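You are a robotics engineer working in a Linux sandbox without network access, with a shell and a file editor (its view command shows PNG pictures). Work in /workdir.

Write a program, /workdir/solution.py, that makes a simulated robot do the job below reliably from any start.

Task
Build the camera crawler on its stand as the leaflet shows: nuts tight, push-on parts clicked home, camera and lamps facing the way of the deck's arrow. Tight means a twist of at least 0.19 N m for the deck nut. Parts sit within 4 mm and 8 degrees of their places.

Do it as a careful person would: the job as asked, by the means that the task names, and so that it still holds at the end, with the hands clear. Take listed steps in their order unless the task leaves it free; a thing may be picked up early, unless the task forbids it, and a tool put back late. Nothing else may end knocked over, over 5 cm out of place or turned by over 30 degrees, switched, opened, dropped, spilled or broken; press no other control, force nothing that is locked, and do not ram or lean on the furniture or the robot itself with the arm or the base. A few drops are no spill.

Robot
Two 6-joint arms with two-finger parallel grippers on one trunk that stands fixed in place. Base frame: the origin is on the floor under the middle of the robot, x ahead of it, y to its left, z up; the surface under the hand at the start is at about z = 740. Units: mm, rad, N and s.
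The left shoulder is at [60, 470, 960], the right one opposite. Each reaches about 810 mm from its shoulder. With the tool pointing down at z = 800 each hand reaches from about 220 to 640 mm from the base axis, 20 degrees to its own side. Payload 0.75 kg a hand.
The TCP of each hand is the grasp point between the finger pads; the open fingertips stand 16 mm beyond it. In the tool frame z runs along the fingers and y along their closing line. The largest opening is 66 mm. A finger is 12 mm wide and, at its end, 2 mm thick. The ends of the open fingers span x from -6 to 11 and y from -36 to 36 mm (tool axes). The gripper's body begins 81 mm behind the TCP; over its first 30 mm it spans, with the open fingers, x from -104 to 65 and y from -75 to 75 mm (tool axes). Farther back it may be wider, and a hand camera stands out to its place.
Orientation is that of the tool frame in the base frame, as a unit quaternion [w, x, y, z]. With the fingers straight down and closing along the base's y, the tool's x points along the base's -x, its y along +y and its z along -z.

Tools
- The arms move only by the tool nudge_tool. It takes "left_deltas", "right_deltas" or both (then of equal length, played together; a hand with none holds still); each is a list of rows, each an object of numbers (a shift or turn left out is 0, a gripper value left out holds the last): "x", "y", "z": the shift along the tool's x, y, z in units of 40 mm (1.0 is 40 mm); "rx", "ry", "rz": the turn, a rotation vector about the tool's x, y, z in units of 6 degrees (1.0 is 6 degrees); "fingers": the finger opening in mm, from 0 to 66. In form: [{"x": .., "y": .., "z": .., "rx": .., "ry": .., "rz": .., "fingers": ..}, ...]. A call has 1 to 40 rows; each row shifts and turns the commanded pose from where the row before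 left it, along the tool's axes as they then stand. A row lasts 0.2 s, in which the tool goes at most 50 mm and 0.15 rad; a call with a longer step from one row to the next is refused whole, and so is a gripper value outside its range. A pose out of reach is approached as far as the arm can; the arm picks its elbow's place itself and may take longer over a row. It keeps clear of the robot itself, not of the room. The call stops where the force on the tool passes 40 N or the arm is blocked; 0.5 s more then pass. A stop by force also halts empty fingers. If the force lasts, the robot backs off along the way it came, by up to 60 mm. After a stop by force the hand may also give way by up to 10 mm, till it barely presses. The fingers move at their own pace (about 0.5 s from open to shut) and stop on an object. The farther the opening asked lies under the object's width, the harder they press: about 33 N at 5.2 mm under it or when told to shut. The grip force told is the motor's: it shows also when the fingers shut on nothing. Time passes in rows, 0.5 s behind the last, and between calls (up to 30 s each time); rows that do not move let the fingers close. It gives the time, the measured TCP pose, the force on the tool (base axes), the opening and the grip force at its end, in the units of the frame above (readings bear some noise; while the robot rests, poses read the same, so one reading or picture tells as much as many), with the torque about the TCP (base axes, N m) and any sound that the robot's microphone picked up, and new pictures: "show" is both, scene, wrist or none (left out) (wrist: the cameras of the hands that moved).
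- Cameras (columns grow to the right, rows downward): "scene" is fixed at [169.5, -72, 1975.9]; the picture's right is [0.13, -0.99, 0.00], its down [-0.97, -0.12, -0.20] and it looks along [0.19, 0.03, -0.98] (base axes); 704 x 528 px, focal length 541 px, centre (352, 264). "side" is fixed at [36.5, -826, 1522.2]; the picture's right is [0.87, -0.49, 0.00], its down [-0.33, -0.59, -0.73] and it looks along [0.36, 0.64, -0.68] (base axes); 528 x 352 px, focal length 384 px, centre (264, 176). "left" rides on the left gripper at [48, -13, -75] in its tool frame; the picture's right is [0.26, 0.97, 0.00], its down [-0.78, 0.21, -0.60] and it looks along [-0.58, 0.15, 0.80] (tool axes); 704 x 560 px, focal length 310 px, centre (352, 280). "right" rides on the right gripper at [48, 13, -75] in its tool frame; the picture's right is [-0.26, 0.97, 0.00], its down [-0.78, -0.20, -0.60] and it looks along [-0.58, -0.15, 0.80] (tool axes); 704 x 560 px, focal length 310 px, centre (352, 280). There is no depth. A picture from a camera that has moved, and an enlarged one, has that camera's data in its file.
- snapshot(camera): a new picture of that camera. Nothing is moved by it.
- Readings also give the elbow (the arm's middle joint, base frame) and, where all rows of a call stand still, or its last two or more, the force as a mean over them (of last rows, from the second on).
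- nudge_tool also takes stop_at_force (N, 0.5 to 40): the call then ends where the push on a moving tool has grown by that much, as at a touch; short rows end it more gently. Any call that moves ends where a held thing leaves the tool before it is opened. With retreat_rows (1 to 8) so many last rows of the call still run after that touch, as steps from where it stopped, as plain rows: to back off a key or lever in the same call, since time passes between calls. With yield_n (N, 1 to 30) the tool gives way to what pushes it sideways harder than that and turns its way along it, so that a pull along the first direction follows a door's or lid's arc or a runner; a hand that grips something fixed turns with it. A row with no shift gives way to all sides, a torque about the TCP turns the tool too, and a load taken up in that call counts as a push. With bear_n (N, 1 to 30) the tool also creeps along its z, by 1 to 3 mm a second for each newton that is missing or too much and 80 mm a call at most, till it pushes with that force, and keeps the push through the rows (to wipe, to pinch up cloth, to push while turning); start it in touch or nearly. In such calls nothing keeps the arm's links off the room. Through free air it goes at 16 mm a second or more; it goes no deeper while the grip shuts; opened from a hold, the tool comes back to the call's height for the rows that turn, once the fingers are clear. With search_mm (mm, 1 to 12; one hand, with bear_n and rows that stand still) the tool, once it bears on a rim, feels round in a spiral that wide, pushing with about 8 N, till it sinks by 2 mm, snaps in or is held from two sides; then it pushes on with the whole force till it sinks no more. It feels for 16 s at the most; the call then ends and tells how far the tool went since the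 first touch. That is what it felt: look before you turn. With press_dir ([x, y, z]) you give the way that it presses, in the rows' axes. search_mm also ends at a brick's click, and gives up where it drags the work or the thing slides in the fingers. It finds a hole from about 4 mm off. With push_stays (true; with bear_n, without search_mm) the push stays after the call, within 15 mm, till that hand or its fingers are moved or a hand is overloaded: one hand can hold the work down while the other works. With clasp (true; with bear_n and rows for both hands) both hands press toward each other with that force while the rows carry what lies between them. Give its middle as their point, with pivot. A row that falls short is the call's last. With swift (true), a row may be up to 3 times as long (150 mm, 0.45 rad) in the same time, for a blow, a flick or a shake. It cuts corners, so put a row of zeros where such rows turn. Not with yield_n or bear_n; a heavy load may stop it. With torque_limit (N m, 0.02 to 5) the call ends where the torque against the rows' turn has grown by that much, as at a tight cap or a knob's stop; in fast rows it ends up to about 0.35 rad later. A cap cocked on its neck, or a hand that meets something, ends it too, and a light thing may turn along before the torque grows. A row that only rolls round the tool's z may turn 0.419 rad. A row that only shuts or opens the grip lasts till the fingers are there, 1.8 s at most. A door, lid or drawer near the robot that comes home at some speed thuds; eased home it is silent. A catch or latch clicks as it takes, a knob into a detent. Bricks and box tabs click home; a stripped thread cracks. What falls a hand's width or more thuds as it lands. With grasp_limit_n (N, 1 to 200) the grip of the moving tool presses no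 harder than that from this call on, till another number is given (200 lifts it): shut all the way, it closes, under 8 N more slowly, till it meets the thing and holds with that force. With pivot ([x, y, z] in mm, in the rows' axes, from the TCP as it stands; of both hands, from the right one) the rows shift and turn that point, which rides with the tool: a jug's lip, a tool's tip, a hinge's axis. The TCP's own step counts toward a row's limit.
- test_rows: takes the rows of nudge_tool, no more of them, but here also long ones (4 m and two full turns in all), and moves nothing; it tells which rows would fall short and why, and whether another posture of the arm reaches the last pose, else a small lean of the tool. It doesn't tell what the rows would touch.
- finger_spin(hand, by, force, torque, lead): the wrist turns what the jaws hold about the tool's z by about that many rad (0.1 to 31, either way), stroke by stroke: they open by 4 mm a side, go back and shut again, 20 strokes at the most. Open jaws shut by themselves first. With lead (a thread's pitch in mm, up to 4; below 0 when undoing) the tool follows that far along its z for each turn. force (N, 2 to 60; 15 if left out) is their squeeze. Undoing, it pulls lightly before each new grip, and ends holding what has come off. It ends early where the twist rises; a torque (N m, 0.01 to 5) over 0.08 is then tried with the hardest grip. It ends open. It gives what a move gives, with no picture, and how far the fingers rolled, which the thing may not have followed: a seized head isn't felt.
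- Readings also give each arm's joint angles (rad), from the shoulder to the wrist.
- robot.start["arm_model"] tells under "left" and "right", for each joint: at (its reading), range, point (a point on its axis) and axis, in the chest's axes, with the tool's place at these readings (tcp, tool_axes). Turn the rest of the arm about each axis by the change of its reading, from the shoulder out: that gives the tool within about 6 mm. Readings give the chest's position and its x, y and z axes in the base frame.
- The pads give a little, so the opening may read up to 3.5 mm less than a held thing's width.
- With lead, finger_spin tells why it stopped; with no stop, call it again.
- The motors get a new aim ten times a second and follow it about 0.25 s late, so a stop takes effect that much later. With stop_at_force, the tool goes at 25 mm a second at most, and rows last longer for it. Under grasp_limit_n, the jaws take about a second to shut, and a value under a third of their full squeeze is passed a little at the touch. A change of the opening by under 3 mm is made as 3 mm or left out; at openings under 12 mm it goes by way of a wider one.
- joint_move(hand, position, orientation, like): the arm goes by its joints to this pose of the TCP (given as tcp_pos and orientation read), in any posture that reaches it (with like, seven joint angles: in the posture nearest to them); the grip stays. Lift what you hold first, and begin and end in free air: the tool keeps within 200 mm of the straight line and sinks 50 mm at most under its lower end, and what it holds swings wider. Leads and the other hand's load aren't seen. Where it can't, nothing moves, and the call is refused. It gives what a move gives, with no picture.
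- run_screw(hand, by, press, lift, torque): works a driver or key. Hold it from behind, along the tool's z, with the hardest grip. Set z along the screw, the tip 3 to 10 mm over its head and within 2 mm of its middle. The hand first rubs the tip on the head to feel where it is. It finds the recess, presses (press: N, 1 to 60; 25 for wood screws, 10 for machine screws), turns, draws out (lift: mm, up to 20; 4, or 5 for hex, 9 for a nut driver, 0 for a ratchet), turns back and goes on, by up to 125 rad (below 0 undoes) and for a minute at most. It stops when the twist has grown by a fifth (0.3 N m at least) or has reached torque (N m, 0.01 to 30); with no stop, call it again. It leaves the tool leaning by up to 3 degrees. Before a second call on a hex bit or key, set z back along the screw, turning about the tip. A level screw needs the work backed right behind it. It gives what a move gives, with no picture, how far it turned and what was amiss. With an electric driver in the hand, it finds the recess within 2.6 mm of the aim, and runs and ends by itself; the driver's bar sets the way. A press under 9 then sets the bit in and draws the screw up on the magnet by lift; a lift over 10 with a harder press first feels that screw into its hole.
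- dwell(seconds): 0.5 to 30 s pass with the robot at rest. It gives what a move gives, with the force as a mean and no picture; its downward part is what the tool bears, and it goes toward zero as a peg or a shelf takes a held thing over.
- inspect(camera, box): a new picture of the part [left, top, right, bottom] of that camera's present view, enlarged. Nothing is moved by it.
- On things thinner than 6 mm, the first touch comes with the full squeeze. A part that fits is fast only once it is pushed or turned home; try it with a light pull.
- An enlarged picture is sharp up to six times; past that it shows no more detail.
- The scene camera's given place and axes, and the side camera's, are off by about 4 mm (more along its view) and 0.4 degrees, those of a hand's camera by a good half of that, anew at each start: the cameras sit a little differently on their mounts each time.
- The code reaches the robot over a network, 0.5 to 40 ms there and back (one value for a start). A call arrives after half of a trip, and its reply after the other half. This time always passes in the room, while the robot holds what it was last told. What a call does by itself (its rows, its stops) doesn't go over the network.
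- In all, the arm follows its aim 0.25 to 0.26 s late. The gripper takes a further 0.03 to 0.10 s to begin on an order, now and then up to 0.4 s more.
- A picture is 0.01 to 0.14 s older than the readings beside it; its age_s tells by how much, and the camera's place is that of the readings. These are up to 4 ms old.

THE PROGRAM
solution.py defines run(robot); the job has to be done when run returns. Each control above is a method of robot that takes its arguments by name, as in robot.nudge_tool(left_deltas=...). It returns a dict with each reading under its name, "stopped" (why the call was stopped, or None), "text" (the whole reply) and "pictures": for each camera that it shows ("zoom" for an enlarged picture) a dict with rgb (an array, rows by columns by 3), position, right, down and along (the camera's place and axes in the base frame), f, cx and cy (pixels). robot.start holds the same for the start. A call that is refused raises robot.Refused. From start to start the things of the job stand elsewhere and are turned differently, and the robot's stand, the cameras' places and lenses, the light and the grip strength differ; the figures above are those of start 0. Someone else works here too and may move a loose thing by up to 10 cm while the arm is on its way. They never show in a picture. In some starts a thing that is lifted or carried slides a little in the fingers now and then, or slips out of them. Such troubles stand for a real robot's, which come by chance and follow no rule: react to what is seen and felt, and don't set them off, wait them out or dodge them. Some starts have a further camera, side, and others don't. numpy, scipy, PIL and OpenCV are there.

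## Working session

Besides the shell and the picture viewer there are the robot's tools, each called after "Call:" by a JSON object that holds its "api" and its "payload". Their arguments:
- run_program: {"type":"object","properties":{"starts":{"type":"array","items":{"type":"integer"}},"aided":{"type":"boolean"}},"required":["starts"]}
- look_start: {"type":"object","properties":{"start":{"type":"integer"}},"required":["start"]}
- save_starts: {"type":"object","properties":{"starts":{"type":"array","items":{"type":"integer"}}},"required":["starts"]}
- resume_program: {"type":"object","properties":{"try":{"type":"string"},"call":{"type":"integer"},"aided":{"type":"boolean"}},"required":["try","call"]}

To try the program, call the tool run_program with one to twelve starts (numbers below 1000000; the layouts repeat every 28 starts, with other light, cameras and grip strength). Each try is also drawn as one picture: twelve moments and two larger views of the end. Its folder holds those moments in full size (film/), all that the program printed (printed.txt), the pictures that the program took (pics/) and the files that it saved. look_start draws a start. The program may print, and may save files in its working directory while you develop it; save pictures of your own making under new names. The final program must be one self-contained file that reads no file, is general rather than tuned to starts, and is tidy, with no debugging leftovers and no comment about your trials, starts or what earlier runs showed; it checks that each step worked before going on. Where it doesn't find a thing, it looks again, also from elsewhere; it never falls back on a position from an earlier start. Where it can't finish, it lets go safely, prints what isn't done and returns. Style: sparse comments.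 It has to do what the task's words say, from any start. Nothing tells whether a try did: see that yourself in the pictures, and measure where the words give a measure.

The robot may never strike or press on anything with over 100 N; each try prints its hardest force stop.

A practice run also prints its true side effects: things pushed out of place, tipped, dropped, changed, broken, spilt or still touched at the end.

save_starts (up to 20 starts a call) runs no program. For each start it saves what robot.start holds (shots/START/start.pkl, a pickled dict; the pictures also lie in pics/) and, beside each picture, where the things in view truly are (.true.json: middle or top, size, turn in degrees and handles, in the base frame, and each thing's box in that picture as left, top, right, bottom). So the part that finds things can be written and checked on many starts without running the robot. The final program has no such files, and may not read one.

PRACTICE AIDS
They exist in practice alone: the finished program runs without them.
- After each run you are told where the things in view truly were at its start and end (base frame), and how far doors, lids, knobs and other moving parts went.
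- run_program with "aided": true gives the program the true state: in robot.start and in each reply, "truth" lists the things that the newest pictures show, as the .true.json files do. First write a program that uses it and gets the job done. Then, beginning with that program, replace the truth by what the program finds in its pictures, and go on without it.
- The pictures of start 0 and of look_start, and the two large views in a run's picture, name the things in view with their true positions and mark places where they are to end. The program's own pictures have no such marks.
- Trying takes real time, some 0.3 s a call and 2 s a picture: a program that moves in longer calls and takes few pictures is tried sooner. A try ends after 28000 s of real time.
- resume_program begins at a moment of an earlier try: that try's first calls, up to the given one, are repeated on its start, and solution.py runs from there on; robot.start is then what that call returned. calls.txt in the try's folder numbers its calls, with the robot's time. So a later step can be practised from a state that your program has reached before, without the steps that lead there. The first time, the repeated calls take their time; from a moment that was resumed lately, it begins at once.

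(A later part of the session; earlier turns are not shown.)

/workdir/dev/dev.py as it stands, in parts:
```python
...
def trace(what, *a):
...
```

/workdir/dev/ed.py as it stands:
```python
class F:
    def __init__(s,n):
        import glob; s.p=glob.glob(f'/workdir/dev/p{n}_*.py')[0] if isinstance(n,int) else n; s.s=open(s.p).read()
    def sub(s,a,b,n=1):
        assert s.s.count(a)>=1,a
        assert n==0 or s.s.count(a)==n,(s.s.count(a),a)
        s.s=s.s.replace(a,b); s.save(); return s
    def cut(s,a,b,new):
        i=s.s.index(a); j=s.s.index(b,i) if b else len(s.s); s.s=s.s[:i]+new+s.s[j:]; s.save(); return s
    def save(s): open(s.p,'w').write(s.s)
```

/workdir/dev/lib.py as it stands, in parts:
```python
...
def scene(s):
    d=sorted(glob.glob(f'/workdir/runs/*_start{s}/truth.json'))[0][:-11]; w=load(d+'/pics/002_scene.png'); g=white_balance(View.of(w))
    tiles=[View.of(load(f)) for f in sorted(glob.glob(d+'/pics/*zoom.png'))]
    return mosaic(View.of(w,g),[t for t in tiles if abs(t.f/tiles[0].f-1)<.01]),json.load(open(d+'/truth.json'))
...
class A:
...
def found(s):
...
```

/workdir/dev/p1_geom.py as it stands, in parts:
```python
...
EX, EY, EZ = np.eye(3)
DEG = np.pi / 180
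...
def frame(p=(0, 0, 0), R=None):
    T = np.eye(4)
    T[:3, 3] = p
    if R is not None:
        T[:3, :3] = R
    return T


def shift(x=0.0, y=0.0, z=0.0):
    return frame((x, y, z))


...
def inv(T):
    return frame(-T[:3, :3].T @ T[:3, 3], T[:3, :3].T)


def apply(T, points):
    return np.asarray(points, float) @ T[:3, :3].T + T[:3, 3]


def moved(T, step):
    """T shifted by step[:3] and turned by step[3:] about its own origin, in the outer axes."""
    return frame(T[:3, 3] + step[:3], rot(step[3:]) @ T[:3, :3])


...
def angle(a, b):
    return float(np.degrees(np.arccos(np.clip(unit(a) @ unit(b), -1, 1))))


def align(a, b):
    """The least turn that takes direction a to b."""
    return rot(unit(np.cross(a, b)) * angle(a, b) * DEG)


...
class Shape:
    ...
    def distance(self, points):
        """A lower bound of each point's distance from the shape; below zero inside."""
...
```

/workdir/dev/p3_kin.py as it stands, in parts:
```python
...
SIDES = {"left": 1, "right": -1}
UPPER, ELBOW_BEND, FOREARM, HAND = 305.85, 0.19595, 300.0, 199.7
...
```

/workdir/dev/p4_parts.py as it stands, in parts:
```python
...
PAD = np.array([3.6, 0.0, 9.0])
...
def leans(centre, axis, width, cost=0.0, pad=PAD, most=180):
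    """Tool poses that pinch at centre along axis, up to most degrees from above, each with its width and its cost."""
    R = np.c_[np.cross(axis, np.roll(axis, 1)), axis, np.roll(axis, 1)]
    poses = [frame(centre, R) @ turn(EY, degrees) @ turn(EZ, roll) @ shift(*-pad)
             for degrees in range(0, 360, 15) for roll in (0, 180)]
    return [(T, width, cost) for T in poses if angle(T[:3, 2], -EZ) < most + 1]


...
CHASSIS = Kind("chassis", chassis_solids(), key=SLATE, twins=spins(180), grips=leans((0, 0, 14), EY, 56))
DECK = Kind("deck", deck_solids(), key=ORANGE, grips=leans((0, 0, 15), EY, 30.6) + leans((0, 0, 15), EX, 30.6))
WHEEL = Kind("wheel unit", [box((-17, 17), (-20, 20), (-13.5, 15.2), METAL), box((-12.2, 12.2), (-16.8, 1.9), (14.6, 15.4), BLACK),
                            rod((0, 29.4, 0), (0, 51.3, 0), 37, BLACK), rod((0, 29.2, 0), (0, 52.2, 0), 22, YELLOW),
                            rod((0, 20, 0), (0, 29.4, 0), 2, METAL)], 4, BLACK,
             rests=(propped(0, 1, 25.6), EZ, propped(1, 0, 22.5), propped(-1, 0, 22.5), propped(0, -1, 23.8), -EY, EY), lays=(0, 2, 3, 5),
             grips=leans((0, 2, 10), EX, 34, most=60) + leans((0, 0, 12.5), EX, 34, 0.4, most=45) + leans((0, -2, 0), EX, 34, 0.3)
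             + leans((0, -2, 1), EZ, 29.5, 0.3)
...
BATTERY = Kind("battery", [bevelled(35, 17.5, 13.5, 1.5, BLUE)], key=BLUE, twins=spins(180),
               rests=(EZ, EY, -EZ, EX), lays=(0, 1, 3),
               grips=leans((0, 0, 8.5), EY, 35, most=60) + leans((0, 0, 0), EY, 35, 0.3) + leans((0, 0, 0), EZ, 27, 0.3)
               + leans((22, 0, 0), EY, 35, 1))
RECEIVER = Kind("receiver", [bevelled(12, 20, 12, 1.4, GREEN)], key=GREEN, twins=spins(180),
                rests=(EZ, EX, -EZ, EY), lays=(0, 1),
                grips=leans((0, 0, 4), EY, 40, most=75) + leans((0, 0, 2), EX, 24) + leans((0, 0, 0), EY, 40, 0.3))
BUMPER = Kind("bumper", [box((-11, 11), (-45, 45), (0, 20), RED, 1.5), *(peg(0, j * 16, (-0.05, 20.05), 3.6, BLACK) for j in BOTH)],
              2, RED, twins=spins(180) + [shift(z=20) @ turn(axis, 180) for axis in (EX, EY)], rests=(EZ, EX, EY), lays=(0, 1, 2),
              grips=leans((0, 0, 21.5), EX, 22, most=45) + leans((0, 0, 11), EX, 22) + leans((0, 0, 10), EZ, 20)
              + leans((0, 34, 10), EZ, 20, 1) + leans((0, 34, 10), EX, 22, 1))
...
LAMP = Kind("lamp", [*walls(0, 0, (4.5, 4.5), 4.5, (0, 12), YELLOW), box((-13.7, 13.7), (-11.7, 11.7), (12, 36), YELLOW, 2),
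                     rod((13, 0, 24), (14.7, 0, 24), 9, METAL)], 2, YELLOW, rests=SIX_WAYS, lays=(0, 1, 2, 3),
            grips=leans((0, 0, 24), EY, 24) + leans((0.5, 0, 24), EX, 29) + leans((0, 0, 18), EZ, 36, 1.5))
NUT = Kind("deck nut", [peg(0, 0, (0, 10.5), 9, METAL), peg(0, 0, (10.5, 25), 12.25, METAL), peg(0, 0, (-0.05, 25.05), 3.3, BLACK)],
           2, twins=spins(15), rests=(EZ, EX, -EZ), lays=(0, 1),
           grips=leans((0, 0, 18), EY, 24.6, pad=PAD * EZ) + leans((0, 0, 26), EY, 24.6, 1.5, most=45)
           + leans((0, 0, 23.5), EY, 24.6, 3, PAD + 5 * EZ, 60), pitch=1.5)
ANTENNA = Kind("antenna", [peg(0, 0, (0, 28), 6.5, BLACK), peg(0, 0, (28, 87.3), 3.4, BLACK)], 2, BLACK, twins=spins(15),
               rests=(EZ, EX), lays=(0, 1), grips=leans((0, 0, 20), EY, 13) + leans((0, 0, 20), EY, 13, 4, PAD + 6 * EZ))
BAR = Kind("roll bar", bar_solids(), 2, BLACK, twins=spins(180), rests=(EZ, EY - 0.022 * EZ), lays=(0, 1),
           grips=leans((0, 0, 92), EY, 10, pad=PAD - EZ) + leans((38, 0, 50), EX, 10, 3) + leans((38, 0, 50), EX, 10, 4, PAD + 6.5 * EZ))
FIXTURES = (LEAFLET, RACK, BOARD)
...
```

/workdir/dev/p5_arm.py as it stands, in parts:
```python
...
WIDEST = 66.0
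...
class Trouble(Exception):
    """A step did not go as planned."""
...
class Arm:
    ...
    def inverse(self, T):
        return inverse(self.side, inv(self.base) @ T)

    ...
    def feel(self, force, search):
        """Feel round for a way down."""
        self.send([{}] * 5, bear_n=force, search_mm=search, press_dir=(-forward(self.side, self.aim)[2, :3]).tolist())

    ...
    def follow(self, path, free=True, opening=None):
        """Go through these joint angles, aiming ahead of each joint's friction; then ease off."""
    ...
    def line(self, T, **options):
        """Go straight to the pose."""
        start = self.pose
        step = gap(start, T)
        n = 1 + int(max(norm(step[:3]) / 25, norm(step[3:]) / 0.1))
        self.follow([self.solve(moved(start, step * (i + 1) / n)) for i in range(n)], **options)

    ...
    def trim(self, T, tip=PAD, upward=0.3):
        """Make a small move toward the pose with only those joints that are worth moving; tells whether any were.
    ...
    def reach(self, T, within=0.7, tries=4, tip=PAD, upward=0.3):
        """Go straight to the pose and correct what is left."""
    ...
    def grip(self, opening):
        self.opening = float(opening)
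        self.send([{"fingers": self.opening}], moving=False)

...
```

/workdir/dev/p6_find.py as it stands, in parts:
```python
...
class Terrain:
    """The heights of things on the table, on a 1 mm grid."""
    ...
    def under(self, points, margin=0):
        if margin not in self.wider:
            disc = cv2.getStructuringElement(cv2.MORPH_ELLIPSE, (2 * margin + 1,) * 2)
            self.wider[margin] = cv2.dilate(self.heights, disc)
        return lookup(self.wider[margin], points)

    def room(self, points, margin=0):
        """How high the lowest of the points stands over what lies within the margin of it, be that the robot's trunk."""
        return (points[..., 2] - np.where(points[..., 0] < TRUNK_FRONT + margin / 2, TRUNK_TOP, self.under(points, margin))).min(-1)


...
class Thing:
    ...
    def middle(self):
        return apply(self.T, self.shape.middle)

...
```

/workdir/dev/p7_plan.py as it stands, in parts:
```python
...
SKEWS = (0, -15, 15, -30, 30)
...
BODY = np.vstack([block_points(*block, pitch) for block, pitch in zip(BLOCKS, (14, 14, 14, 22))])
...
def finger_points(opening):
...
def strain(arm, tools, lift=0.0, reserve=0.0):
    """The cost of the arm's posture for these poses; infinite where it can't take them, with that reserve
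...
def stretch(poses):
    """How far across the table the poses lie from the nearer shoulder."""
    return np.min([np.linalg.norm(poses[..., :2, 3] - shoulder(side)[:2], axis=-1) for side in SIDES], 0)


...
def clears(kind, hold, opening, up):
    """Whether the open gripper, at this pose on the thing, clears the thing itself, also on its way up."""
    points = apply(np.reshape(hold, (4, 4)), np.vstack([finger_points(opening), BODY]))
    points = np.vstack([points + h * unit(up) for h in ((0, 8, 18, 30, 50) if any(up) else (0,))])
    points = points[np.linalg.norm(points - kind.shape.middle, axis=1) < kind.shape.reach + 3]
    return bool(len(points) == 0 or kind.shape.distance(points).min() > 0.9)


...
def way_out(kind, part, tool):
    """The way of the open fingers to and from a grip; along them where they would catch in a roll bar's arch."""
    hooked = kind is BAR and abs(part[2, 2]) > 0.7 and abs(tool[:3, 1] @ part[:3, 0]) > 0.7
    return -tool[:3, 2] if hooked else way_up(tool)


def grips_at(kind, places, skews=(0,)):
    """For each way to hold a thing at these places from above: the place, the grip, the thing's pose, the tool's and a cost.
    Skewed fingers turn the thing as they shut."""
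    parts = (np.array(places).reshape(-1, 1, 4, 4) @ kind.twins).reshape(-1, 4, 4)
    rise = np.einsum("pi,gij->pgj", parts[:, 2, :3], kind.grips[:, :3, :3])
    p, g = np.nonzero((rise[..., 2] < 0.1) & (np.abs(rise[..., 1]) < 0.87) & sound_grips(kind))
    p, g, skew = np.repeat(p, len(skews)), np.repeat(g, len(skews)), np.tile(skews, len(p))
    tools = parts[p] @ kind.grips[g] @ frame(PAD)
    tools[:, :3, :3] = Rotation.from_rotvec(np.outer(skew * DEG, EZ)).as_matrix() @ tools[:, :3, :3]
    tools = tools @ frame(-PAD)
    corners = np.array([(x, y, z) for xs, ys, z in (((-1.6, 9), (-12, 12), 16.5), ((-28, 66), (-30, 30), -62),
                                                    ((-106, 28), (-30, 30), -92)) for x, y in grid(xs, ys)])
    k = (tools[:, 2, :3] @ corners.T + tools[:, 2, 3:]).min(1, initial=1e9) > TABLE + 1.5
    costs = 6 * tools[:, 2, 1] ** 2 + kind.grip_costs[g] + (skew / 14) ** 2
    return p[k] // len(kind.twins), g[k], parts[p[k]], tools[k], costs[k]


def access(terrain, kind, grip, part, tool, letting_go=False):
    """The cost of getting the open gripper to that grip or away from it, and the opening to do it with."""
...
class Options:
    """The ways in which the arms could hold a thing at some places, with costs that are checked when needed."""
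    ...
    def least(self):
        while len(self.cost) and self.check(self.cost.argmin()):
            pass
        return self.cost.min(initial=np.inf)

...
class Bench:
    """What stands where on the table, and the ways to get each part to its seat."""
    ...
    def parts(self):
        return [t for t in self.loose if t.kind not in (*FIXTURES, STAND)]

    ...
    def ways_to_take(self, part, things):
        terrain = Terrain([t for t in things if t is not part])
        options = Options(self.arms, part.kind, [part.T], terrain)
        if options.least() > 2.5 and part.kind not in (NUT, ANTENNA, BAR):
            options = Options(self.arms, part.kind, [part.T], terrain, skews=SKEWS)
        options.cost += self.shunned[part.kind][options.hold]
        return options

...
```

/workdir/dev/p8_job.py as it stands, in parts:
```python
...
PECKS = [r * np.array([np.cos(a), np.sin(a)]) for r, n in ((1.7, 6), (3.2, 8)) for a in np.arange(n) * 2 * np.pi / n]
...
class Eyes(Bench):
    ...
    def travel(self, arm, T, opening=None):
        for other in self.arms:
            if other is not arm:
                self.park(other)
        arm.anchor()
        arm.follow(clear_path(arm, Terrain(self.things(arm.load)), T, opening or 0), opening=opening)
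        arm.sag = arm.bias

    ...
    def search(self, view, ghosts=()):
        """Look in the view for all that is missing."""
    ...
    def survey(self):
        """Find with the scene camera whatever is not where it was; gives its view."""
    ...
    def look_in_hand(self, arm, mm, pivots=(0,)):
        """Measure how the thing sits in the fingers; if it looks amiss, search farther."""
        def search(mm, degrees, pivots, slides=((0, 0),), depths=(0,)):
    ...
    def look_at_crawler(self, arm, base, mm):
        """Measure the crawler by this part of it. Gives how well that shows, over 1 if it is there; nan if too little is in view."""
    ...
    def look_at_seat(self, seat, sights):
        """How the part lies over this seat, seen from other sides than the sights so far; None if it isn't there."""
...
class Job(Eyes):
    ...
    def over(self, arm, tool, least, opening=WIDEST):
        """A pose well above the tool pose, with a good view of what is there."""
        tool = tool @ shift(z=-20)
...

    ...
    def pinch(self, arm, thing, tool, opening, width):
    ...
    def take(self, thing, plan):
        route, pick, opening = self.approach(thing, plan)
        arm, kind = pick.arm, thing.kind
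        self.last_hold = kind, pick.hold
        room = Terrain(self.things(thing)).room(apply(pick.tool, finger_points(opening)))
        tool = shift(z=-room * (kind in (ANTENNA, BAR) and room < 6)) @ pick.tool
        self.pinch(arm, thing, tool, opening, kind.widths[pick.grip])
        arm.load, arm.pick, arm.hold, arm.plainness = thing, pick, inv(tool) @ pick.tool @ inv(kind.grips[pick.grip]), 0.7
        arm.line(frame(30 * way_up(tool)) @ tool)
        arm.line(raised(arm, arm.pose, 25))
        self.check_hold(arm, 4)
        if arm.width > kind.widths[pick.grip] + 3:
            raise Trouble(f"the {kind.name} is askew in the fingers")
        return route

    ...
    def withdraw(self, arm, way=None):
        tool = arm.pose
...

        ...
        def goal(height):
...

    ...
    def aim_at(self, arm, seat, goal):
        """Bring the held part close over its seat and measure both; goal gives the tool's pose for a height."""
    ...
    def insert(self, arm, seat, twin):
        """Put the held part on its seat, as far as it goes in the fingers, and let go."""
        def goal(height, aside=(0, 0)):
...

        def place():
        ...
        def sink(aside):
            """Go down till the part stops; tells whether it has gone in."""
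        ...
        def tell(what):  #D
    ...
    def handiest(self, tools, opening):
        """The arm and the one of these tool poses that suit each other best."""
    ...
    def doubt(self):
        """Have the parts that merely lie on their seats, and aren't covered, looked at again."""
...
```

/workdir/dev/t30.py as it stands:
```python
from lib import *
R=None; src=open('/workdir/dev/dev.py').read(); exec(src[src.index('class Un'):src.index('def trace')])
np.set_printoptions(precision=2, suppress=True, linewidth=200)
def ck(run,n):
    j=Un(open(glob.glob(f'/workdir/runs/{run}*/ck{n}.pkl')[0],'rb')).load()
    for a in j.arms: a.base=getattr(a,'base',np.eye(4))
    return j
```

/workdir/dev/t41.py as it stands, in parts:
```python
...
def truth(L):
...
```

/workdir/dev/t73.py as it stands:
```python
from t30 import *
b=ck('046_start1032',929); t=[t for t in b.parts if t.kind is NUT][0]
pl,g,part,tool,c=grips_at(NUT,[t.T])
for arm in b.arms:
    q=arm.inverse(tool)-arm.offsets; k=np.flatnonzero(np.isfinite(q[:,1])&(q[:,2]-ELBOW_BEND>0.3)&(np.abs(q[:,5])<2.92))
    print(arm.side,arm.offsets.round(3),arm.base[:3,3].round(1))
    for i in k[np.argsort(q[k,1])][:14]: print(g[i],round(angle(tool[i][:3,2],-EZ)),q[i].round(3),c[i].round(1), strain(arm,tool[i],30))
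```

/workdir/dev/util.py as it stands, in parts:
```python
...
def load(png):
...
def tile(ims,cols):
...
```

```bash
cd /workdir/dev; python - <<'EOF'
from ed import F
F(3).sub("3.05, 2.19, 3.05])","3.05, 2.15, 3.05])")
p=F(4)
p.sub("def leans(centre, axis, width, cost=0.0, pad=PAD, most=180):","def leans(centre, axis, width, cost=0.0, pad=PAD, most=180, step=15.0):")
p.sub("for degrees in range(0, 360, 15) for roll in (0, 180)]","for degrees in np.arange(0, 360, step) for roll in (0, 180)]")
p.sub("leans((0, 0, 23.5), EY, 24.6, 3, PAD + 5 * EZ, 60)","leans((0, 0, 23.5), EY, 24.6, 3, PAD + 5 * EZ, 60, 7.5)")
p=F(5)
p.sub("            self.bias = self.bias + 0.5 * (q - self.q)\n","            self.bias = (self.bias + self.aim - self.joints) / 2\n")
p.sub("def trim(self, T, tip=PAD, upward=0.3):","def trim(self, T, tip=PAD, upward=0.3, free=True):")
p.sub("self.follow([self.q + step / 2, self.q + step])","self.follow([self.q + step / 2, self.q + step], free)")
p=F(7)
p.sub("shift(i * 78, j * 25, 24)","shift(i * 78, j * 24.7, 24)")
p.cut("    cost = 2.2 * tilt ** 2 + 30","    return np.where(able, cost, np.inf)",'''    near_limits = np.maximum([q[..., 1] - 1.15, 0.6 - bend, 0.6 - wrist, wrist - 1.85], 0)
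    cost = 2.2 * tilt ** 2 + 0.02 * q[..., 5] ** 2 + np.tensordot((900, 30, 25, 25), near_limits ** 2, 1)
    able = (q[..., 1] < 1.212 - 0.4 * reserve) & (bend > 0.3 + reserve) & (bend < 2.45) & (wrist > 0.3) & (wrist < 2.05)
    able &= (np.abs(q[..., 3]) < 2) & (np.abs(q[..., 5]) < 2.92)
    if lift:
        q = arm.inverse(shift(z=lift) @ tools) - arm.offsets
        able &= (q[..., 2] - ELBOW_BEND > 0.22 + reserve) & (q[..., 4] > 0.22) & (q[..., 4] < 2.08) & (np.abs(q[..., 5]) < 3)
''')
p.sub('''        elif q[4] < 0.28 or abs(q[3]) > 2.1:
            T = moved(T, np.r_[0, 0, 0, np.cross(EZ, out) * 0.04])
''','''        elif not 0.28 < q[4] < 2.09 or abs(q[3]) > 2.1:
            T = moved(T, np.r_[0, 0, 0, np.cross(EZ, out) * (0.04 if q[4] < 2 else -0.04)])
''')
p=F(8)
p.sub("PECKS = [r * np.array([np.cos(a), np.sin(a)]) for r, n in ((1.7, 6), (3.2, 8)) for a in np.arange(n) * 2 * np.pi / n]",
      "PECKS = [r * np.array([np.cos(a), np.sin(a)]) for r, n in ((0, 2), (1.4, 5), (2.8, 8)) for a in np.arange(n) * 2 * np.pi / n]")
p.cut("        def sink(aside):","        def tell(what):",'''        def sink(aside):
            """Go down till the part stops; tells whether it has gone in."""
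            while (level := place()[2]) > floor + 2:
                arm.trim(goal(max(min(level - step, seat.depth - step + 1), floor - 1), aside), foot(), 0.7, free=False)
                tell("down")  #D
                if level - place()[2] < step / 3:
                    break
            return place()[2] < max(floor + 2, seat.depth - 4.5)

        def foot():
            return (arm.hold @ inv(twin))[:3, 3]

        def peck(aside):
            if place()[2] < seat.depth + 2.5:
                arm.trim(goal(seat.depth + 3.5, aside), foot(), 0.7, free=False)
            arm.reach(goal(seat.depth + 3.5, aside), 0.5, 3, foot())
            trace("hover", self, seat, twin)  #D
            tell("hover")  #D
            return sink(aside)

''')
p.cut("        floor, step = (10, 3)","            self.look_in_hand(arm, 3, (0, -7",'''        floor, step = 10 * (seat.kind is BUMPER), 3.5 if seat.kind in (BUMPER, WHEEL) else 4.5
        pecks = PECKS[:{RECEIVER: 1, BUMPER: None, BAR: None, NUT: None}.get(seat.kind, 7)]
        arm.snapped, self.target = False, seat
        for aside in ((0, 0), (0, 0), (2, 0), (-2, 0), (0, 2), (0, -2)):
            self.aim_at(arm, seat, goal)
            trace("relative", arm.load, seat)  #D
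            if not any(peck(aside + off) for off in pecks) and len(pecks) < len(PECKS):
                arm.feel(12, 4)
                tell("felt")  #D
''')
p.sub('''    def stroke(self, arm, drags):''','''    def level_chassis(self):
        """A push on its rim can leave the light chassis ridden up on the stand's tabs: lift it off them and let it down level.
        Tells whether it had to."""
        seat = self.seats[0]
        for attempt in range(4):
            off = self.look_at_seat(seat, []) if seat.filled and not self.covered else None
            if off is None or angle(off[:3, 2], EZ) < 4:
                return attempt > 0
            arm, tool = self.handiest(seat.T @ CHASSIS.grips, WIDEST)
            hold = inv(seat.T) @ tool
            self.travel(arm, self.over(arm, seat.T @ off @ hold, 40), WIDEST)
            self.look_at_crawler(arm, seat.base, 3)
            self.pinch(arm, seat, seat.T @ off @ hold, WIDEST, 56)
            arm.reach(seat.T @ shift(z=13) @ hold, 0.8, 4, upward=1)
            for height in (5, -1):
                arm.line(seat.T @ shift(z=height) @ hold, free=False)
            arm.grip(WIDEST)
            self.withdraw(arm)
            self.doubt()
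        raise Trouble("the chassis does not lie level on the stand")

    def stroke(self, arm, drags):''')
p.sub('''                seat.done = True
                return
''','''                seat.done = True
                return
            if not attempt and self.level_chassis():
                return
''')
p.sub('''        covered = any(s.filled and s.kind is DECK for s in self.seats)
''','')
p.sub("(WHEEL, BATTERY) and not covered:","(WHEEL, BATTERY) and not self.covered:")
p.sub('''                    self.survey()
                troubled,''','''                    self.survey()
                    if self.seats:
                        self.level_chassis()
                troubled,''')
F(7).sub('''    def things(self, *but):''','''    @property
    def covered(self):
        return any(s.filled and s.kind is DECK for s in self.seats)

    def things(self, *but):''')
EOF
grep -n '"hover"' dev.py | cut -c1-200; sed -n 22,60p t21.py | cut -c1-200 | head -30; cat lib.py | cut -c1-200 | tail -22
```

```text
49:    elif what == "hover": a[0].hover = a[1:3]; trace("checkpoint", a[0])
        if r is None: raise Trouble()
        b.t=t; b.n+=1
        if b.n>70: raise SystemExit(' '.join(b.out))
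        b.out.append(f"{t.kind.name[:3]}{r.pick.arm.side[0].upper()}{tl(r.pick.tool):.0f}/{tl(r.put.tool):.0f}{'*' if r.relays else ''}"); return r
    def lay(b,arm,T): b.t.T=T@inv(b.r.pick.part)@b.t.T
    def insert(b,arm,seat,twin): seat.filled=seat.done=True; b.loose.remove(b.t)
    def drag(b):
        for p in b.parts:
            if b.in_the_way(p,0): b.out.append('NOCLEAR '+p.kind.name); dump(b.s,b,p)
        b.stand.T=b.station.T; b.tow=None; b.out.append('>')
for s in map(int,sys.argv[1:]):
    t0=time.time(); b=Sim(s); T=b.stand.T; b.look_about=lambda k:None
    while b.station is None or b.tow or not b.laid_out: b.place_stand()
    st=b.station.T; t1=time.time(); b.reserve=0
    b.out=[f'{s}: {T[:2,3].round()} {heading(T):.0f} -> {st[:2,3].round()} {heading(st):.0f} ({t1-t0:.0f}s)']+b.out+['|']
    for x in b.seats:
        while not x.done:
            try: b.fit_next(x.kind)
            except Trouble:
                t=[t for t in b.parts if t.kind is x.kind]; x.filled=x.done=True
                if t:
                    t=t[0]; dump(s,b,t); b.out.append(f'NOROUTE({t.kind.name} {t.middle.round()} r{rest_of(t)} take {b.ways_to_take(t,b.things()).least():.0f})'); b.loose.remove(t)
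                else: b.out.append('MISSING '+x.kind.name)
    print(' '.join(b.out),f'| {b.n} legs {t1-t0:.0f}+{time.time()-t1:.0f}s',flush=True)
import resource; print("rss MB",resource.getrusage(0).ru_maxrss//1024)
def pic(v): return dict(rgb=v.rgb,f=v.f,cx=v.centre[0],cy=v.centre[1],position=v.T[:3,3],right=v.T[:3,0],down=v.T[:3,1],along=v.T[:3,2])
def draw(view,shape,T,others=(),pad=14,size=300,text=None):
    line=outline(view,shape,T,others,3000); uv=view.pixels(apply(T,line.points))
    if not len(uv): return np.zeros((10,10,3),np.uint8)
    lo=np.maximum(uv.min(0)-pad,0).astype(int); hi=np.minimum(uv.max(0)+pad,view.size).astype(int); k=size/max(hi-lo)
    im=cv2.resize(view.rgb[lo[1]:hi[1],lo[0]:hi[0]],None,fx=k,fy=k,interpolation=cv2.INTER_CUBIC)
    im=(255*(np.arange(256)/255)**0.8).astype(np.uint8)[im]
    for p in (uv-lo)*k-0.5: cv2.circle(im,tuple((p*16).astype(int)),10,(255,0,255),-1,cv2.LINE_AA,4)
    if text: cv2.putText(im,text,(2,12),0,.42,(0,0,255),1)
    return im
class A:
    def __init__(s,side): s.side=side; s.offsets=np.zeros(6); s.base=np.eye(4)
    forward=Arm.forward; inverse=Arm.inverse
def found(s):
    th=[Thing(KINDS[k],T) for k,T in pickle.load(open(f'/tmp/found{s}.pkl','rb'))]
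    d=sorted(glob.glob(f'/workdir/runs/*_start{s}/truth.json'))[0][:-11]; eye=np.array(json.load(open(d+'/pics/002_scene.json'))['position'])
    ter=Terrain([t for t in th if t.kind in FIXTURES])
    for t in th:
        if t.kind not in FIXTURES:
            T=settled(t.kind,t.T,ter,eye); t.flat=T is not t.T
            if t.flat: t.T=T
    return th
```

```bash
cd /workdir/dev; cat > t74.py <<'EOF'
from lib import *
for s in range(28):
    try: th=found(s)
    except Exception as e: print(s,e); continue
    arms=[A('left'),A('right')]
    for a in arms: a.base=shift(-8,4*SIDES[a.side],0)
    b=Bench(arms); b.loose=th; out=[]
    for t in b.parts:
        if stretch(t.middle[None,:,None]*np.ones((1,3,4)))[0]<640: continue
        c=b.ways_to_take(t,[x for x in th if x.kind in FIXTURES]).least()
        if c>5: out.append(f"{t.kind.name}@{stretch(t.middle[None,:,None]*np.ones((1,3,4)))[0]:.0f}:{c:.0f}")
    if out: print(s,*out,flush=True)
EOF
time python t74.py; python t50.py 046_start1032 929 "deck nut" 2>&1 | cut -c1-150 | head -5
```

```text
4 bumper@720:9
5 wheel unit@710:7
7 bumper@642:5
9 wheel unit@699:7
11 wheel unit@724:6
14 wheel unit@687:5
15 wheel unit@694:6
16 wheel unit@647:5
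17 lamp@697:inf
22 mast camera@714:8
23 wheel unit@659:9 deck nut@720:15
24 wheel unit@705:6 wheel unit@648:6 deck nut@725:7
25 wheel unit@691:5
26 wheel unit@678:6
PART [644.5   27.83 752.55] [-0.  0.  1.] [0.] True
[379.83  68.6  846.18] [513, 626]
goal 1440 1434 [(0, 16, 60), (0, 17, 60), (0, 18, 45), (0, 19, 45), (0, 20, 30), (0, 21, 30), (0, 22, 15), (0, 23, 15), (0, 24, 0), (0, 25, 0), (0, 26
route None 2.811513900756836
start 0 0 []
real	0m6.834s
user	0m6.435s
sys	0m0.389s
```

```bash
cd /workdir/dev; python t73.py | head -10; cat > t75.py <<'EOF'
from lib import *
th=found(17); arms=[A('left'),A('right')]
for dx in (0,-8):
  for a in arms: a.base=shift(dx,0,0)
  for t in th:
    if t.kind is LAMP and stretch(t.T)>640:
        print(t.middle,t.T[:3,:3].round(2).tolist())
        pl,g,part,tool,c=grips_at(LAMP,[t.T],SKEWS)
        for arm in arms:
            q=arm.inverse(tool); k=np.flatnonzero(np.isfinite(q[:,1])&(q[:,2]-ELBOW_BEND>0.3))
            for i in k[np.argsort(q[k,1])][:8]: print(arm.side,g[i],round(angle(tool[i][:3,2],-EZ)),q[i].round(2),c[i].round(1), strain(arm,tool[i],30).round(1), access(Terrain([x for x in th if x.kind in FIXTURES]),LAMP,g[i],part[i],tool[i]))
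EOF
python t75.py
```

```text
left [ 0.   -0.   -0.   -0.03 -0.05  0.01] [-6.4 -0.2  0.5]
62 60 [-0.68  1.16  0.96  1.67  0.18 -1.74] 3.0 inf
95 60 [-0.68  1.16  0.96  1.67  0.18 -1.74] 3.0 inf
95 60 [-0.6   1.16  0.95 -1.55  0.22  1.66] 3.0 inf
62 60 [-0.6   1.16  0.95 -1.55  0.22  1.66] 3.0 inf
64 52 [-0.68  1.17  0.83  0.51  0.3  -0.57] 3.0 4.4859263669878375
93 52 [-0.68  1.17  0.83  0.51  0.3  -0.57] 3.0 4.485926366987835
64 52 [-0.6   1.18  0.82 -0.55  0.33  0.66] 3.0 4.341201183418935
93 52 [-0.6   1.18  0.82 -0.55  0.33  0.66] 3.0 4.341201183418924
90 45 [-0.68  1.21  0.69  0.25  0.52  2.82] 3.0 inf
[ 658.04 -112.48  751.7 ] [[-0.08, 0.0, 1.0], [1.0, 0.0, 0.08], [-0.0, 1.0, -0.0]]
right 67 45 [0.52 1.08 1.01 0.24 0.27 2.85] 4.6 inf (inf, 66.0)
right 66 45 [ 0.52  1.09  0.97  0.21  0.3  -0.27] 4.6 inf (inf, 66.0)
right 67 45 [ 0.59  1.1   0.99 -0.55  0.33 -2.44] 1.1 3.3 (inf, 66.0)
right 66 45 [ 0.58  1.11  0.95 -0.5   0.36  0.65] 1.1 2.8 (inf, 66.0)
right 67 45 [ 0.65  1.17  0.84 -0.78  0.58 -2.03] 0.0 1.7 (inf, 66.0)
right 66 45 [ 0.65  1.18  0.8  -0.74  0.59  1.07] 0.0 2.0 (inf, 66.0)
right 138 45 [0.39 1.2  0.77 0.81 0.71 1.9 ] 6.1 3.8 (inf, 66.0)
right 139 45 [ 0.4   1.21  0.73  0.79  0.73 -1.21] 6.1 4.9 (inf, 66.0)
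[ 658.04 -112.48  751.7 ] [[-0.08, 0.0, 1.0], [1.0, 0.0, 0.08], [-0.0, 1.0, -0.0]]
right 67 45 [0.51 1.11 0.95 0.23 0.3  2.85] 4.6 3.8 (inf, 66.0)
right 66 45 [ 0.51  1.12  0.91  0.21  0.33 -0.26] 4.6 3.2 (inf, 66.0)
right 67 45 [ 0.58  1.12  0.93 -0.49  0.36 -2.51] 1.1 3.0 (inf, 66.0)
right 66 45 [ 0.58  1.14  0.89 -0.45  0.38  0.59] 1.1 2.5 (inf, 66.0)
right 67 45 [ 0.64  1.2   0.77 -0.73  0.6  -2.08] 0.0 3.6 (inf, 66.0)
right 66 45 [ 0.64  1.21  0.73 -0.7   0.62  1.01] 0.0 4.9 (inf, 66.0)
right 138 45 [0.39 1.25 0.67 0.78 0.75 1.94] 6.1 inf (inf, 66.0)
right 139 45 [ 0.39  1.26  0.63  0.75  0.77 -1.16] 6.1 inf (inf, 66.0)
```

```bash
cd /workdir/dev; cat > t76.py <<'EOF'
from t30 import *
import lib
def why(arms,t,things,skews=(0,)):
    ter=Terrain([x for x in things if x is not t]); pl,g,part,tool,c=grips_at(t.kind,[t.T],skews)
    for arm in arms:
        s=strain(arm,tool,30)
        for i in np.flatnonzero(np.isfinite(s))[:14]:
            w=t.kind.widths[g[i]]; way=way_out(t.kind,part[i],tool[i]); hold,up=tuple((inv(part[i])@tool[i]).round(2).ravel()),tuple(np.round(4*way@part[i][:3,:3]))
            B=apply(tool[i],BODY); r=B[:,2]-ter.under(B,9)
            print(arm.side,g[i],round(angle(tool[i][:3,2],-EZ)),(arm.inverse(tool[i])-arm.offsets).round(2),'c',(c[i]+s[i]).round(1),'body',r.min().round(1),BODY[r.argmin()].round(),ter.under(B,9)[r.argmin()].round(),'fing',ter.room(apply(tool[i],finger_points(round(w+7))),1).round(1),[clears(t.kind,hold,round(w+k),up) for k in (7,14,24)])
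b=ck('046_start1032',929); why(b.arms,[t for t in b.parts if t.kind is NUT][0],b.things())
th=lib.found(17); arms=[lib.A('left'),lib.A('right')]
why(arms,[t for t in th if t.kind.name=='lamp' and lib.stretch(t.T)>640][0],th) if 0 else None
EOF
python t76.py; cat >> t75.py <<'EOF'
print('---')
t=[t for t in th if t.kind is LAMP and stretch(t.T)>640][0]; ter=Terrain([x for x in th if x.kind in FIXTURES]); pl,g,part,tool,c=grips_at(t.kind,[t.T],SKEWS)
for arm in arms:
    arm.base=np.eye(4); s=strain(arm,tool,30)
    for i in np.flatnonzero(np.isfinite(s))[:14]:
        w=t.kind.widths[g[i]]; way=way_out(t.kind,part[i],tool[i]); hold,up=tuple((inv(part[i])@tool[i]).round(2).ravel()),tuple(np.round(4*way@part[i][:3,:3]))
        B=apply(tool[i],BODY); r=B[:,2]-ter.under(B,9)
        print(arm.side,g[i],round(angle(tool[i][:3,2],-EZ)),(arm.inverse(tool[i])-arm.offsets).round(2),'c',(c[i]+s[i]).round(1),'body',r.min().round(1),BODY[r.argmin()].round(),ter.under(B,9)[r.argmin()].round(),'fing',ter.room(apply(tool[i],finger_points(round(w+7))),1).round(1),[clears(t.kind,hold,round(w+k),up) for k in (7,14,24)])
EOF
python t75.py | sed -n '/---/,$p'; grep -E "lamp" /workdir/runs/045_start1025/log.txt | grep -E "pinch|look" | head -5 | cut -c1-200
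```

```text
left 93 52 [-0.6   1.18  0.82 -0.55  0.33  0.66] c 7.3 body -62.5 [  66.  -30. -102.] 847.0 fing 17.7 [True, True, True]
left 93 52 [-0.68  1.17  0.84  0.51  0.3  -0.57] c 7.5 body -59.3 [  66.   18. -102.] 844.0 fing 17.7 [True, True, True]
left 64 52 [-0.6   1.18  0.82 -0.55  0.33  0.66] c 7.3 body -62.5 [  66.  -30. -102.] 847.0 fing 17.7 [True, True, True]
left 64 52 [-0.68  1.17  0.84  0.51  0.3  -0.57] c 7.5 body -59.3 [  66.   18. -102.] 844.0 fing 17.7 [True, True, True]
---
right 66 45 [ 0.65  1.18  0.8  -0.74  0.59  1.07] c 2.0 body -13.2 [ 66.  30. -62.] 771.0 fing -1.5 [True, True, True]
right 66 45 [ 0.58  1.11  0.95 -0.5   0.36  0.65] c 4.0 body -13.2 [ 66.  30. -62.] 771.0 fing -1.5 [True, True, True]
right 67 45 [ 0.65  1.17  0.84 -0.78  0.58 -2.03] c 1.7 body -25.4 [-106.  -26.  -92.] 771.0 fing -1.5 [True, True, True]
right 67 45 [ 0.59  1.1   0.99 -0.55  0.33 -2.44] c 4.4 body -25.4 [-106.  -26.  -92.] 771.0 fing -6.0 [True, True, True]
right 138 45 [0.39 1.2  0.77 0.81 0.71 1.9 ] c 9.9 body -18.3 [-106.    0.  -92.] 764.0 fing -10.4 [False, True, True]
right 139 45 [ 0.4   1.21  0.73  0.79  0.73 -1.21] c 11.0 body -13.2 [ 66.  30. -62.] 771.0 fing -1.5 [False, True, True]
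[70] fit look lamp 0.66 90 [-0.4  0.8 -0.1 -0.1  0.1 -0.3] at [329.6  72.9 751.6] [ 0.2 -0.9 -0.2  0. ]
[72] fit look lamp 0.52 104 [-0.4 -0.6 -0.1 -0.  -0.  -0.2] at [329.3  72.3 751.5] [ 0.2 -3.8 -0.5 -1.5]
[74] fit look lamp 0.70 92 [0.2 0.5 0.1 0.1 0.1 0.2] at [329.4  72.7 751.6] [ 1.  -5.7 -0.5 -1.9]
[97] fit look lamp 0.64 80 [ 0.4 -1.7  0.2  0.  -0.2  0.8] at [268.4  81.8 751.9] [  1.  -10.7  -0.8  -3.4]
[261] fit look lamp 0.79 103 [ 0.8 -0.6  0.2 -0.1 -0.2 -0.1] at [ 639.4 -126.   751.9] [ 0.4 -0.9 -0.  -0.2]
```

```bash
cd /workdir/dev; grep -n "def distance" -A10 p1_geom.py; grep -n "skews\|SKEWS" p*.py | grep -v "^pm"| cut -c1-160; python - <<'EOF'
import json,glob,re,numpy as np
d={}
for p in sorted(glob.glob('/workdir/runs/*_start*/truth.json')):
    s=int(re.search(r'start(\d+)',p).group(1))
    try:
        t=json.load(open(p))
    except Exception: continue
    d.setdefault(s,t)
t=d[17]; print(type(t), (list(t.keys()) if isinstance(t,dict) else t[0]))
EOF
ls /workdir/shots | tr '\n' ' '
```

```text
184:    def distance(self, points):
185-        """A lower bound of each point's distance from the shape; below zero inside."""
186-        d = (np.einsum("nc,mkc->nmk", points, self.planes[:, :, :3], optimize=True) + self.planes[:, :, 3]).max(2)
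187-        tube = self.radius > 0
188-        if tube.any():
189-            off = np.linalg.norm(np.cross(points[:, None] - self.base[tube], self.axis[tube]), axis=2)
190-            d[:, tube] = np.maximum(d[:, tube], off - self.radius[tube])
191-        return d.min(1)
192-
193-    def cast(self, T, rays):
194-        """Depth, paint and normal where rays (z = 1) from a camera meet the shape, which stands at T before it."""
p7_plan.py:9:SKEWS = (0, -15, 15, -30, 30)
p7_plan.py:138:def grips_at(kind, places, skews=(0,)):
p7_plan.py:144:    p, g, skew = np.repeat(p, len(skews)), np.repeat(g, len(skews)), np.tile(skews, len(p))
p7_plan.py:175:    def __init__(self, arms, kind, places, terrain, seated=False, skews=(0,), reserve=0.0):
p7_plan.py:177:        place, grip, part, tool, costs = grips_at(kind, places, skews)
p7_plan.py:460:            options = Options(self.arms, part.kind, [part.T], terrain, skews=SKEWS)
<class 'list'> {'name': 'work stand', 'centre': [531.0, 130.0, 768.0], 'size': [170.0, 96.0, 56.0], 'yaw': 78.0, 'tilt': 0, 'foot_top_z': [740.0, 796.0]}
0 1 10 11 12 13 14 15 16 17 18 19 2 20 21 22 23 24 25 26 27 28 29 3 30 31 32 33 34 35 36 37 38 39 4 5 6 7 8 9 
```

```bash
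cd /workdir/dev; python - <<'EOF'
import json,glob,re,numpy as np
d={}
for p in sorted(glob.glob('/workdir/runs/*_start*/truth.json')):
    s=int(re.search(r'start(\d+)',p).group(1)); d.setdefault(s,json.load(open(p)))
for L in range(28):
    ss=[s for s in d if s%28==L]
    if len(ss)>1:
        out=[]
        for s in ss[1:]:
            a,b=d[ss[0]],d[s]; n=min(len(a),len(b))
            if [x['name'] for x in a]!=[x['name'] for x in b]: out.append('?'); continue
            e=np.array([np.array(y['centre'])-x['centre'] for x,y in zip(a,b)])
            out.append(f"{np.median(e,0)[:2]} sd {e.std(0)[:2].round()} dyaw {np.median([y['yaw']-x['yaw'] for x,y in zip(a,b)])}")
        print(L,*out)
EOF
```

```text
(no output)
```

```bash
cd /workdir/dev; ls /workdir/runs/046_start1029 | head -20 | tr '\n' ' '; ls /workdir/shots/0 /workdir/shots/0/pics; python - <<'EOF'
import json,glob,re,numpy as np
def load(s):
    t=json.load(open(glob.glob(f'/workdir/shots/{s}/pics/*scene.true.json')[0])); t=t['things'] if isinstance(t,dict) else t
    return [x for x in t if 'centre' in x]
for L in range(12):
    a,b=load(L),load(L+28)
    e=[]
    for x in a:
        c=[np.array(y['centre'])-x['centre'] for y in b if y['name']==x['name']]
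        if c: e.append(min(c,key=np.linalg.norm))
    e=np.array(e); print(L,np.median(e,0),e.std(0).round())
EOF
```

```text
calls.txt ck1009.pkl ck1010.pkl ck1071.pkl ck1083.pkl ck1084.pkl ck1108.pkl ck1124.pkl ck1125.pkl ck1147.pkl ck117.pkl ck1173.pkl ck1182.pkl ck1183.pkl ck1205.pkl ck1228.pkl ck1252.pkl ck1261.pkl ck1262.pkl ck1287.pkl /workdir/shots/0:
pics
start.pkl

/workdir/shots/0/pics:
000_left.json
000_left.png
000_left.true.json
000_right.json
000_right.png
000_right.true.json
000_scene.json
000_scene.png
000_scene.true.json
000_side.json
000_side.png
000_side.true.json
0 [0. 0. 0.] [0. 0. 0.]
1 [0. 0. 0.] [0. 0. 0.]
2 [0. 0. 0.] [0. 0. 0.]
3 [0. 0. 0.] [0. 0. 0.]
4 [0. 0. 0.] [0. 0. 0.]
5 [0. 0. 0.] [0. 0. 0.]
6 [0. 0. 0.] [0. 0. 0.]
7 [0. 0. 0.] [0. 0. 0.]
8 [0. 0. 0.] [0. 0. 0.]
9 [0. 0. 0.] [0. 0. 0.]
10 [0. 0. 0.] [0. 0. 0.]
11 [0. 0. 0.] [0. 0. 0.]
```

```bash
cd /workdir/dev; grep -nE "lamp|TROUBLE" /workdir/runs/045_start1025/log.txt | sed -n '1,3p;14,30p' | cut -c1-260
```

```text
1:[11] survey [('leaf', [728.0, 125.0, 871.0]), ('part', [449.0, -207.0, 756.0]), ('boar', [447.0, 417.0, 749.0]), ('stan', [535.0, 118.0, 768.0]), ('deck', [516.0, 309.0, 767.0]), ('chas', [391.0, 568.0, 777.0]), ('batt', [816.0, 777.0, 754.0]), ('rece', [300
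165:[70] fit look lamp 0.66 90 [-0.4  0.8 -0.1 -0.1  0.1 -0.3] at [329.6  72.9 751.6] [ 0.2 -0.9 -0.2  0. ]
166:[72] fit look lamp 0.52 104 [-0.4 -0.6 -0.1 -0.  -0.  -0.2] at [329.3  72.3 751.5] [ 0.2 -3.8 -0.5 -1.5]
234:[261] fit look lamp 0.79 103 [ 0.8 -0.6  0.2 -0.1 -0.2 -0.1] at [ 639.4 -126.   751.9] [ 0.4 -0.9 -0.  -0.2]
235:[263] fit look lamp 0.67 106 [-0.9 -0.5 -0.4  0.   0.4  0.8] at [ 638.5 -126.4  751.5] [ 0.4 -3.9 -0.2 -1.9]
236:[265] fit look lamp 0.79 102 [ 1.2 -0.3  0.4  0.  -0.3 -0.4] at [ 639.7 -126.7  751.9] [ 0.4 -6.  -1.8 -2.4]
239:[272] TROUBLE the hand met something @ ['advance', 'place_stand', 'lay_out', 'put_aside', 'take', 'pinch', 'lower'] 
250:[286] fit stays lamp 0.63 125 [-0.1  0.7 -1.9  0.2  0.3 -0.2] at [ 639.6 -126.   750.1] [ 0.4 -9.2 -2.  -4.3]
251:[286] fit stays lamp 0.64 73 [-0.4 -1.4 -1.1 -0.1 -0.9 -0. ] at [513.2 442.8 747.9] [  0.8 -13.7  -0.8  -5.5]
260:[286] survey [('leaf', [721.0, 137.0, 873.0]), ('part', [443.0, -195.0, 756.0]), ('boar', [441.0, 430.0, 749.0]), ('stan', [529.0, 130.0, 768.0]), ('deck', [509.0, 322.0, 768.0]), ('chas', [384.0, 582.0, 777.0]), ('rece', [294.0, 257.0, 752.0]), ('bump', [
261:[288] fit look lamp 0.68 106 [-1.   1.4 -0.2  0.   0.1  0.4] at [ 638.7 -125.3  751.8] [ 0.4 -9.2 -2.  -4.3]
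264:[296] TROUBLE the hand met something @ ['advance', 'place_stand', 'lay_out', 'put_aside', 'take', 'pinch', 'lower'] 
275:[310] fit stays lamp 0.63 125 [ 0.5 -0.4 -1.1  0.2  0.3 -0.6] at [ 639.2 -125.8  750.7] [  0.3 -12.   -2.   -5.8]
276:[310] fit stays lamp 0.65 73 [-0.3 -1.4 -1.1 -0.1 -1.  -0. ] at [513.3 442.8 747.9] [  0.8 -13.7  -0.8  -5.5]
285:[310] survey [('leaf', [721.0, 137.0, 873.0]), ('part', [443.0, -195.0, 756.0]), ('boar', [441.0, 430.0, 749.0]), ('stan', [529.0, 130.0, 768.0]), ('deck', [509.0, 322.0, 768.0]), ('chas', [384.0, 582.0, 777.0]), ('rece', [294.0, 257.0, 752.0]), ('bump', [
432:[547] TROUBLE the battery is not where it was @ ['advance', 'fit_next', 'take', 'approach'] 
438:[561] fit stays lamp 0.65 126 [ 0.6 -0.5 -1.2  0.1  0.2 -0.4] at [ 639.3 -125.8  750.6] [  0.3 -12.   -2.   -5.8]
439:[561] fit stays lamp 0.64 73 [-0.1 -1.3 -1.2  0.1 -1.3  0.2] at [513.4 443.  747.8] [  0.8 -13.7  -0.8  -5.5]
447:[561] survey [('leaf', [721.0, 137.0, 873.0]), ('part', [443.0, -195.0, 756.0]), ('boar', [441.0, 430.0, 749.0]), ('stan', [333.0, 74.0, 768.0]), ('deck', [509.0, 322.0, 768.0]), ('rece', [294.0, 257.0, 752.0]), ('bump', [355.0, -426.0, 750.0]), ('bump', [
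449:[564] TROUBLE the battery is not where it was @ ['advance', 'fit_next', 'take', 'approach'] 
```

```bash
cd /workdir/dev; python - <<'EOF'
from ed import F
p=F(4)
p.sub(", pad=PAD, most=180, step=15.0):",", pad=PAD, most=180):")
p.sub("for degrees in np.arange(0, 360, step) for","for degrees in range(0, 360, 15) for")
p.sub("PAD + 5 * EZ, 60, 7.5)","PAD + 5 * EZ, 60)")
p=F(7)
p.sub("SKEWS = (0, -15, 15, -30, 30)\n","SKEWS = (0, -15, 15, -30, 30)\nEXACT = ((0,), (0,), (0,))\n")
p.cut("def grips_at(kind, places, skews=(0,)):","    parts = (np.array(places)",'''def grips_at(kind, places, tweaks=EXACT):
    """For each way to hold a thing at these places from above: the place, the grip, the thing's pose, the tool's and a cost.
    The tweaks skew the fingers, which then turn the thing as they shut, lean them and draw them back."""
''')
p.cut("    p, g, skew = np.repeat(p, len(skews))","    corners = np.array([(x, y, z) for xs",'''    tweaks = np.array(list(itertools.product(*tweaks)))
    p, g, (skew, lean, back) = np.repeat(p, len(tweaks)), np.repeat(g, len(tweaks)), np.tile(tweaks, (len(p), 1)).T
    holds = kind.grips[g] @ frame(PAD)
    if lean.any():
        holds[:, :3, :3] = holds[:, :3, :3] @ Rotation.from_rotvec(np.outer(lean * DEG, EY)).as_matrix()
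        holds[:, :3, 3] -= back[:, None] * holds[:, :3, 2]
        k = (back == 0) | (kind.shape.distance(holds[:, :3, 3] + 4 * holds[:, :3, 2]) < 0)
        p, g, skew, lean, back, holds = (a[k] for a in (p, g, skew, lean, back, holds))
    tools = parts[p] @ holds
    tools[:, :3, :3] = Rotation.from_rotvec(np.outer(skew * DEG, EZ)).as_matrix() @ tools[:, :3, :3]
    tools = tools @ frame(-PAD)
''')
p.sub("kind.grip_costs[g] + (skew / 14) ** 2","kind.grip_costs[g] + (skew / 14) ** 2 + np.abs(lean) / 8 + back / 2")
p.sub("seated=False, skews=(0,), reserve=0.0):","seated=False, tweaks=EXACT, reserve=0.0):")
p.sub("grips_at(kind, places, skews)","grips_at(kind, places, tweaks)")
p.cut("        options = Options(self.arms, part.kind, [part.T], terrain)\n","        options.cost += self.shunned",'''        skews = (0,) if part.kind in (NUT, ANTENNA, BAR) else SKEWS
        for tweaks, good in ((EXACT, 2.5), ((skews, (0,), (0,)), 10), ((skews, (0, -7, 7), (0, 7)), np.inf)):
            options = Options(self.arms, part.kind, [part.T], terrain, tweaks=tweaks)
            if options.least() < good:
                break
''')
p=F(8)
p.sub('''        arm.load, arm.pick, arm.hold, arm.plainness = thing, pick, inv(tool) @ pick.tool @ inv(kind.grips[pick.grip]), 0.7
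''','''        hold = inv(tool) @ pick.part
        squared = frame(PAD, align((hold @ kind.grips[pick.grip])[:3, 1], EY)) @ frame(-PAD)
        arm.load, arm.pick, arm.hold, arm.plainness = thing, pick, squared @ hold, 0.7
''')
EOF
time python t74.py; python - <<'EOF'
import sys; sys.path.insert(0,'/workdir/dev')
from t30 import *
b=ck('046_start1032',929); t=[t for t in b.parts if t.kind is NUT][0]
o=b.ways_to_take(t,[x for x in b.things() if x.kind in FIXTURES]); print(o.least(),len(o.cost))
EOF
cat t70.py | cut -c1-220; cat t71.py | cut -c1-220
```

```text
4 bumper@720:9
5 wheel unit@710:7
7 bumper@642:5
9 wheel unit@699:7
11 wheel unit@724:6
14 wheel unit@687:5
15 wheel unit@694:6
16 wheel unit@647:5
17 lamp@697:10
22 mast camera@714:8
23 wheel unit@659:9 deck nut@720:15
24 wheel unit@705:6 wheel unit@648:6 deck nut@725:7
25 wheel unit@691:5
26 wheel unit@678:6
7.8353423222554675 14
from lib import *
def scene2(d):
    fs=sorted(glob.glob(d+'/pics/*_scene.png'),key=lambda f:int(os.path.basename(f).split('_')[0]))
    w=load(fs[1]); n=int(os.path.basename(fs[1]).split('_')[0]); g=white_balance(View.of(w))
    tiles=[View.of(load(f)) for f in sorted(glob.glob(d+'/pics/*zoom.png')) if n<int(os.path.basename(f).split('_')[0])<=n+12]
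    return mosaic(View.of(w,g),[t for t in tiles if abs(t.f/tiles[0].f-1)<.01])
if __name__=='__main__':
    v=scene2(glob.glob('/workdir/runs/'+sys.argv[1])[0])
    f=Finder(v,[])
    for k in KINDS:
        th=f.find(k,k.count); print(k.name,[t.middle.round() for t in th])
    im=f.small.rgb.copy(); im[~f.open]//=2
    save(im)
from t70 import *
import lib
v=scene2(glob.glob('/workdir/runs/'+sys.argv[1])[0])
f=Finder(v,[])
for k in KINDS:
    if k is BATTERY: break
    f.find(k,k.count)
terrain = Terrain([t for t in f.known if t.kind in (*FIXTURES, STAND)])
for th in (False,True):
  for T in f.shortlist(BATTERY,1,th):
    F=f.refine(BATTERY,f.lay(BATTERY,T,terrain),12); print(th,T[:3,3].round(),F.score,F.count,f.support(BATTERY,F.T))
uv=f.small.pixels(np.array([370,375,770.])).astype(int); print(f.small.rgb[uv[1],uv[0]],f.odds[uv[1],uv[0]].round(2),tint(f.small.rgb[uv[1],uv[0]].astype(float)),TINTS[BLUE],BLUE)
print('seeds'); 
for s in f.seeds(BATTERY,7): print(s, f.small.on_level(s,760).round(), [round(g.merit) for g in f.guesses(BATTERY,s)[:3]])
o=(np.clip(f.odds[...,BLUE],-2,2.5)*50+100).astype(np.uint8); save(np.hstack([np.dstack([o]*3)[280:560,0:400],f.small.rgb[280:560,0:400]]))
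real	0m6.188s
user	0m6.087s
sys	0m0.353s
```

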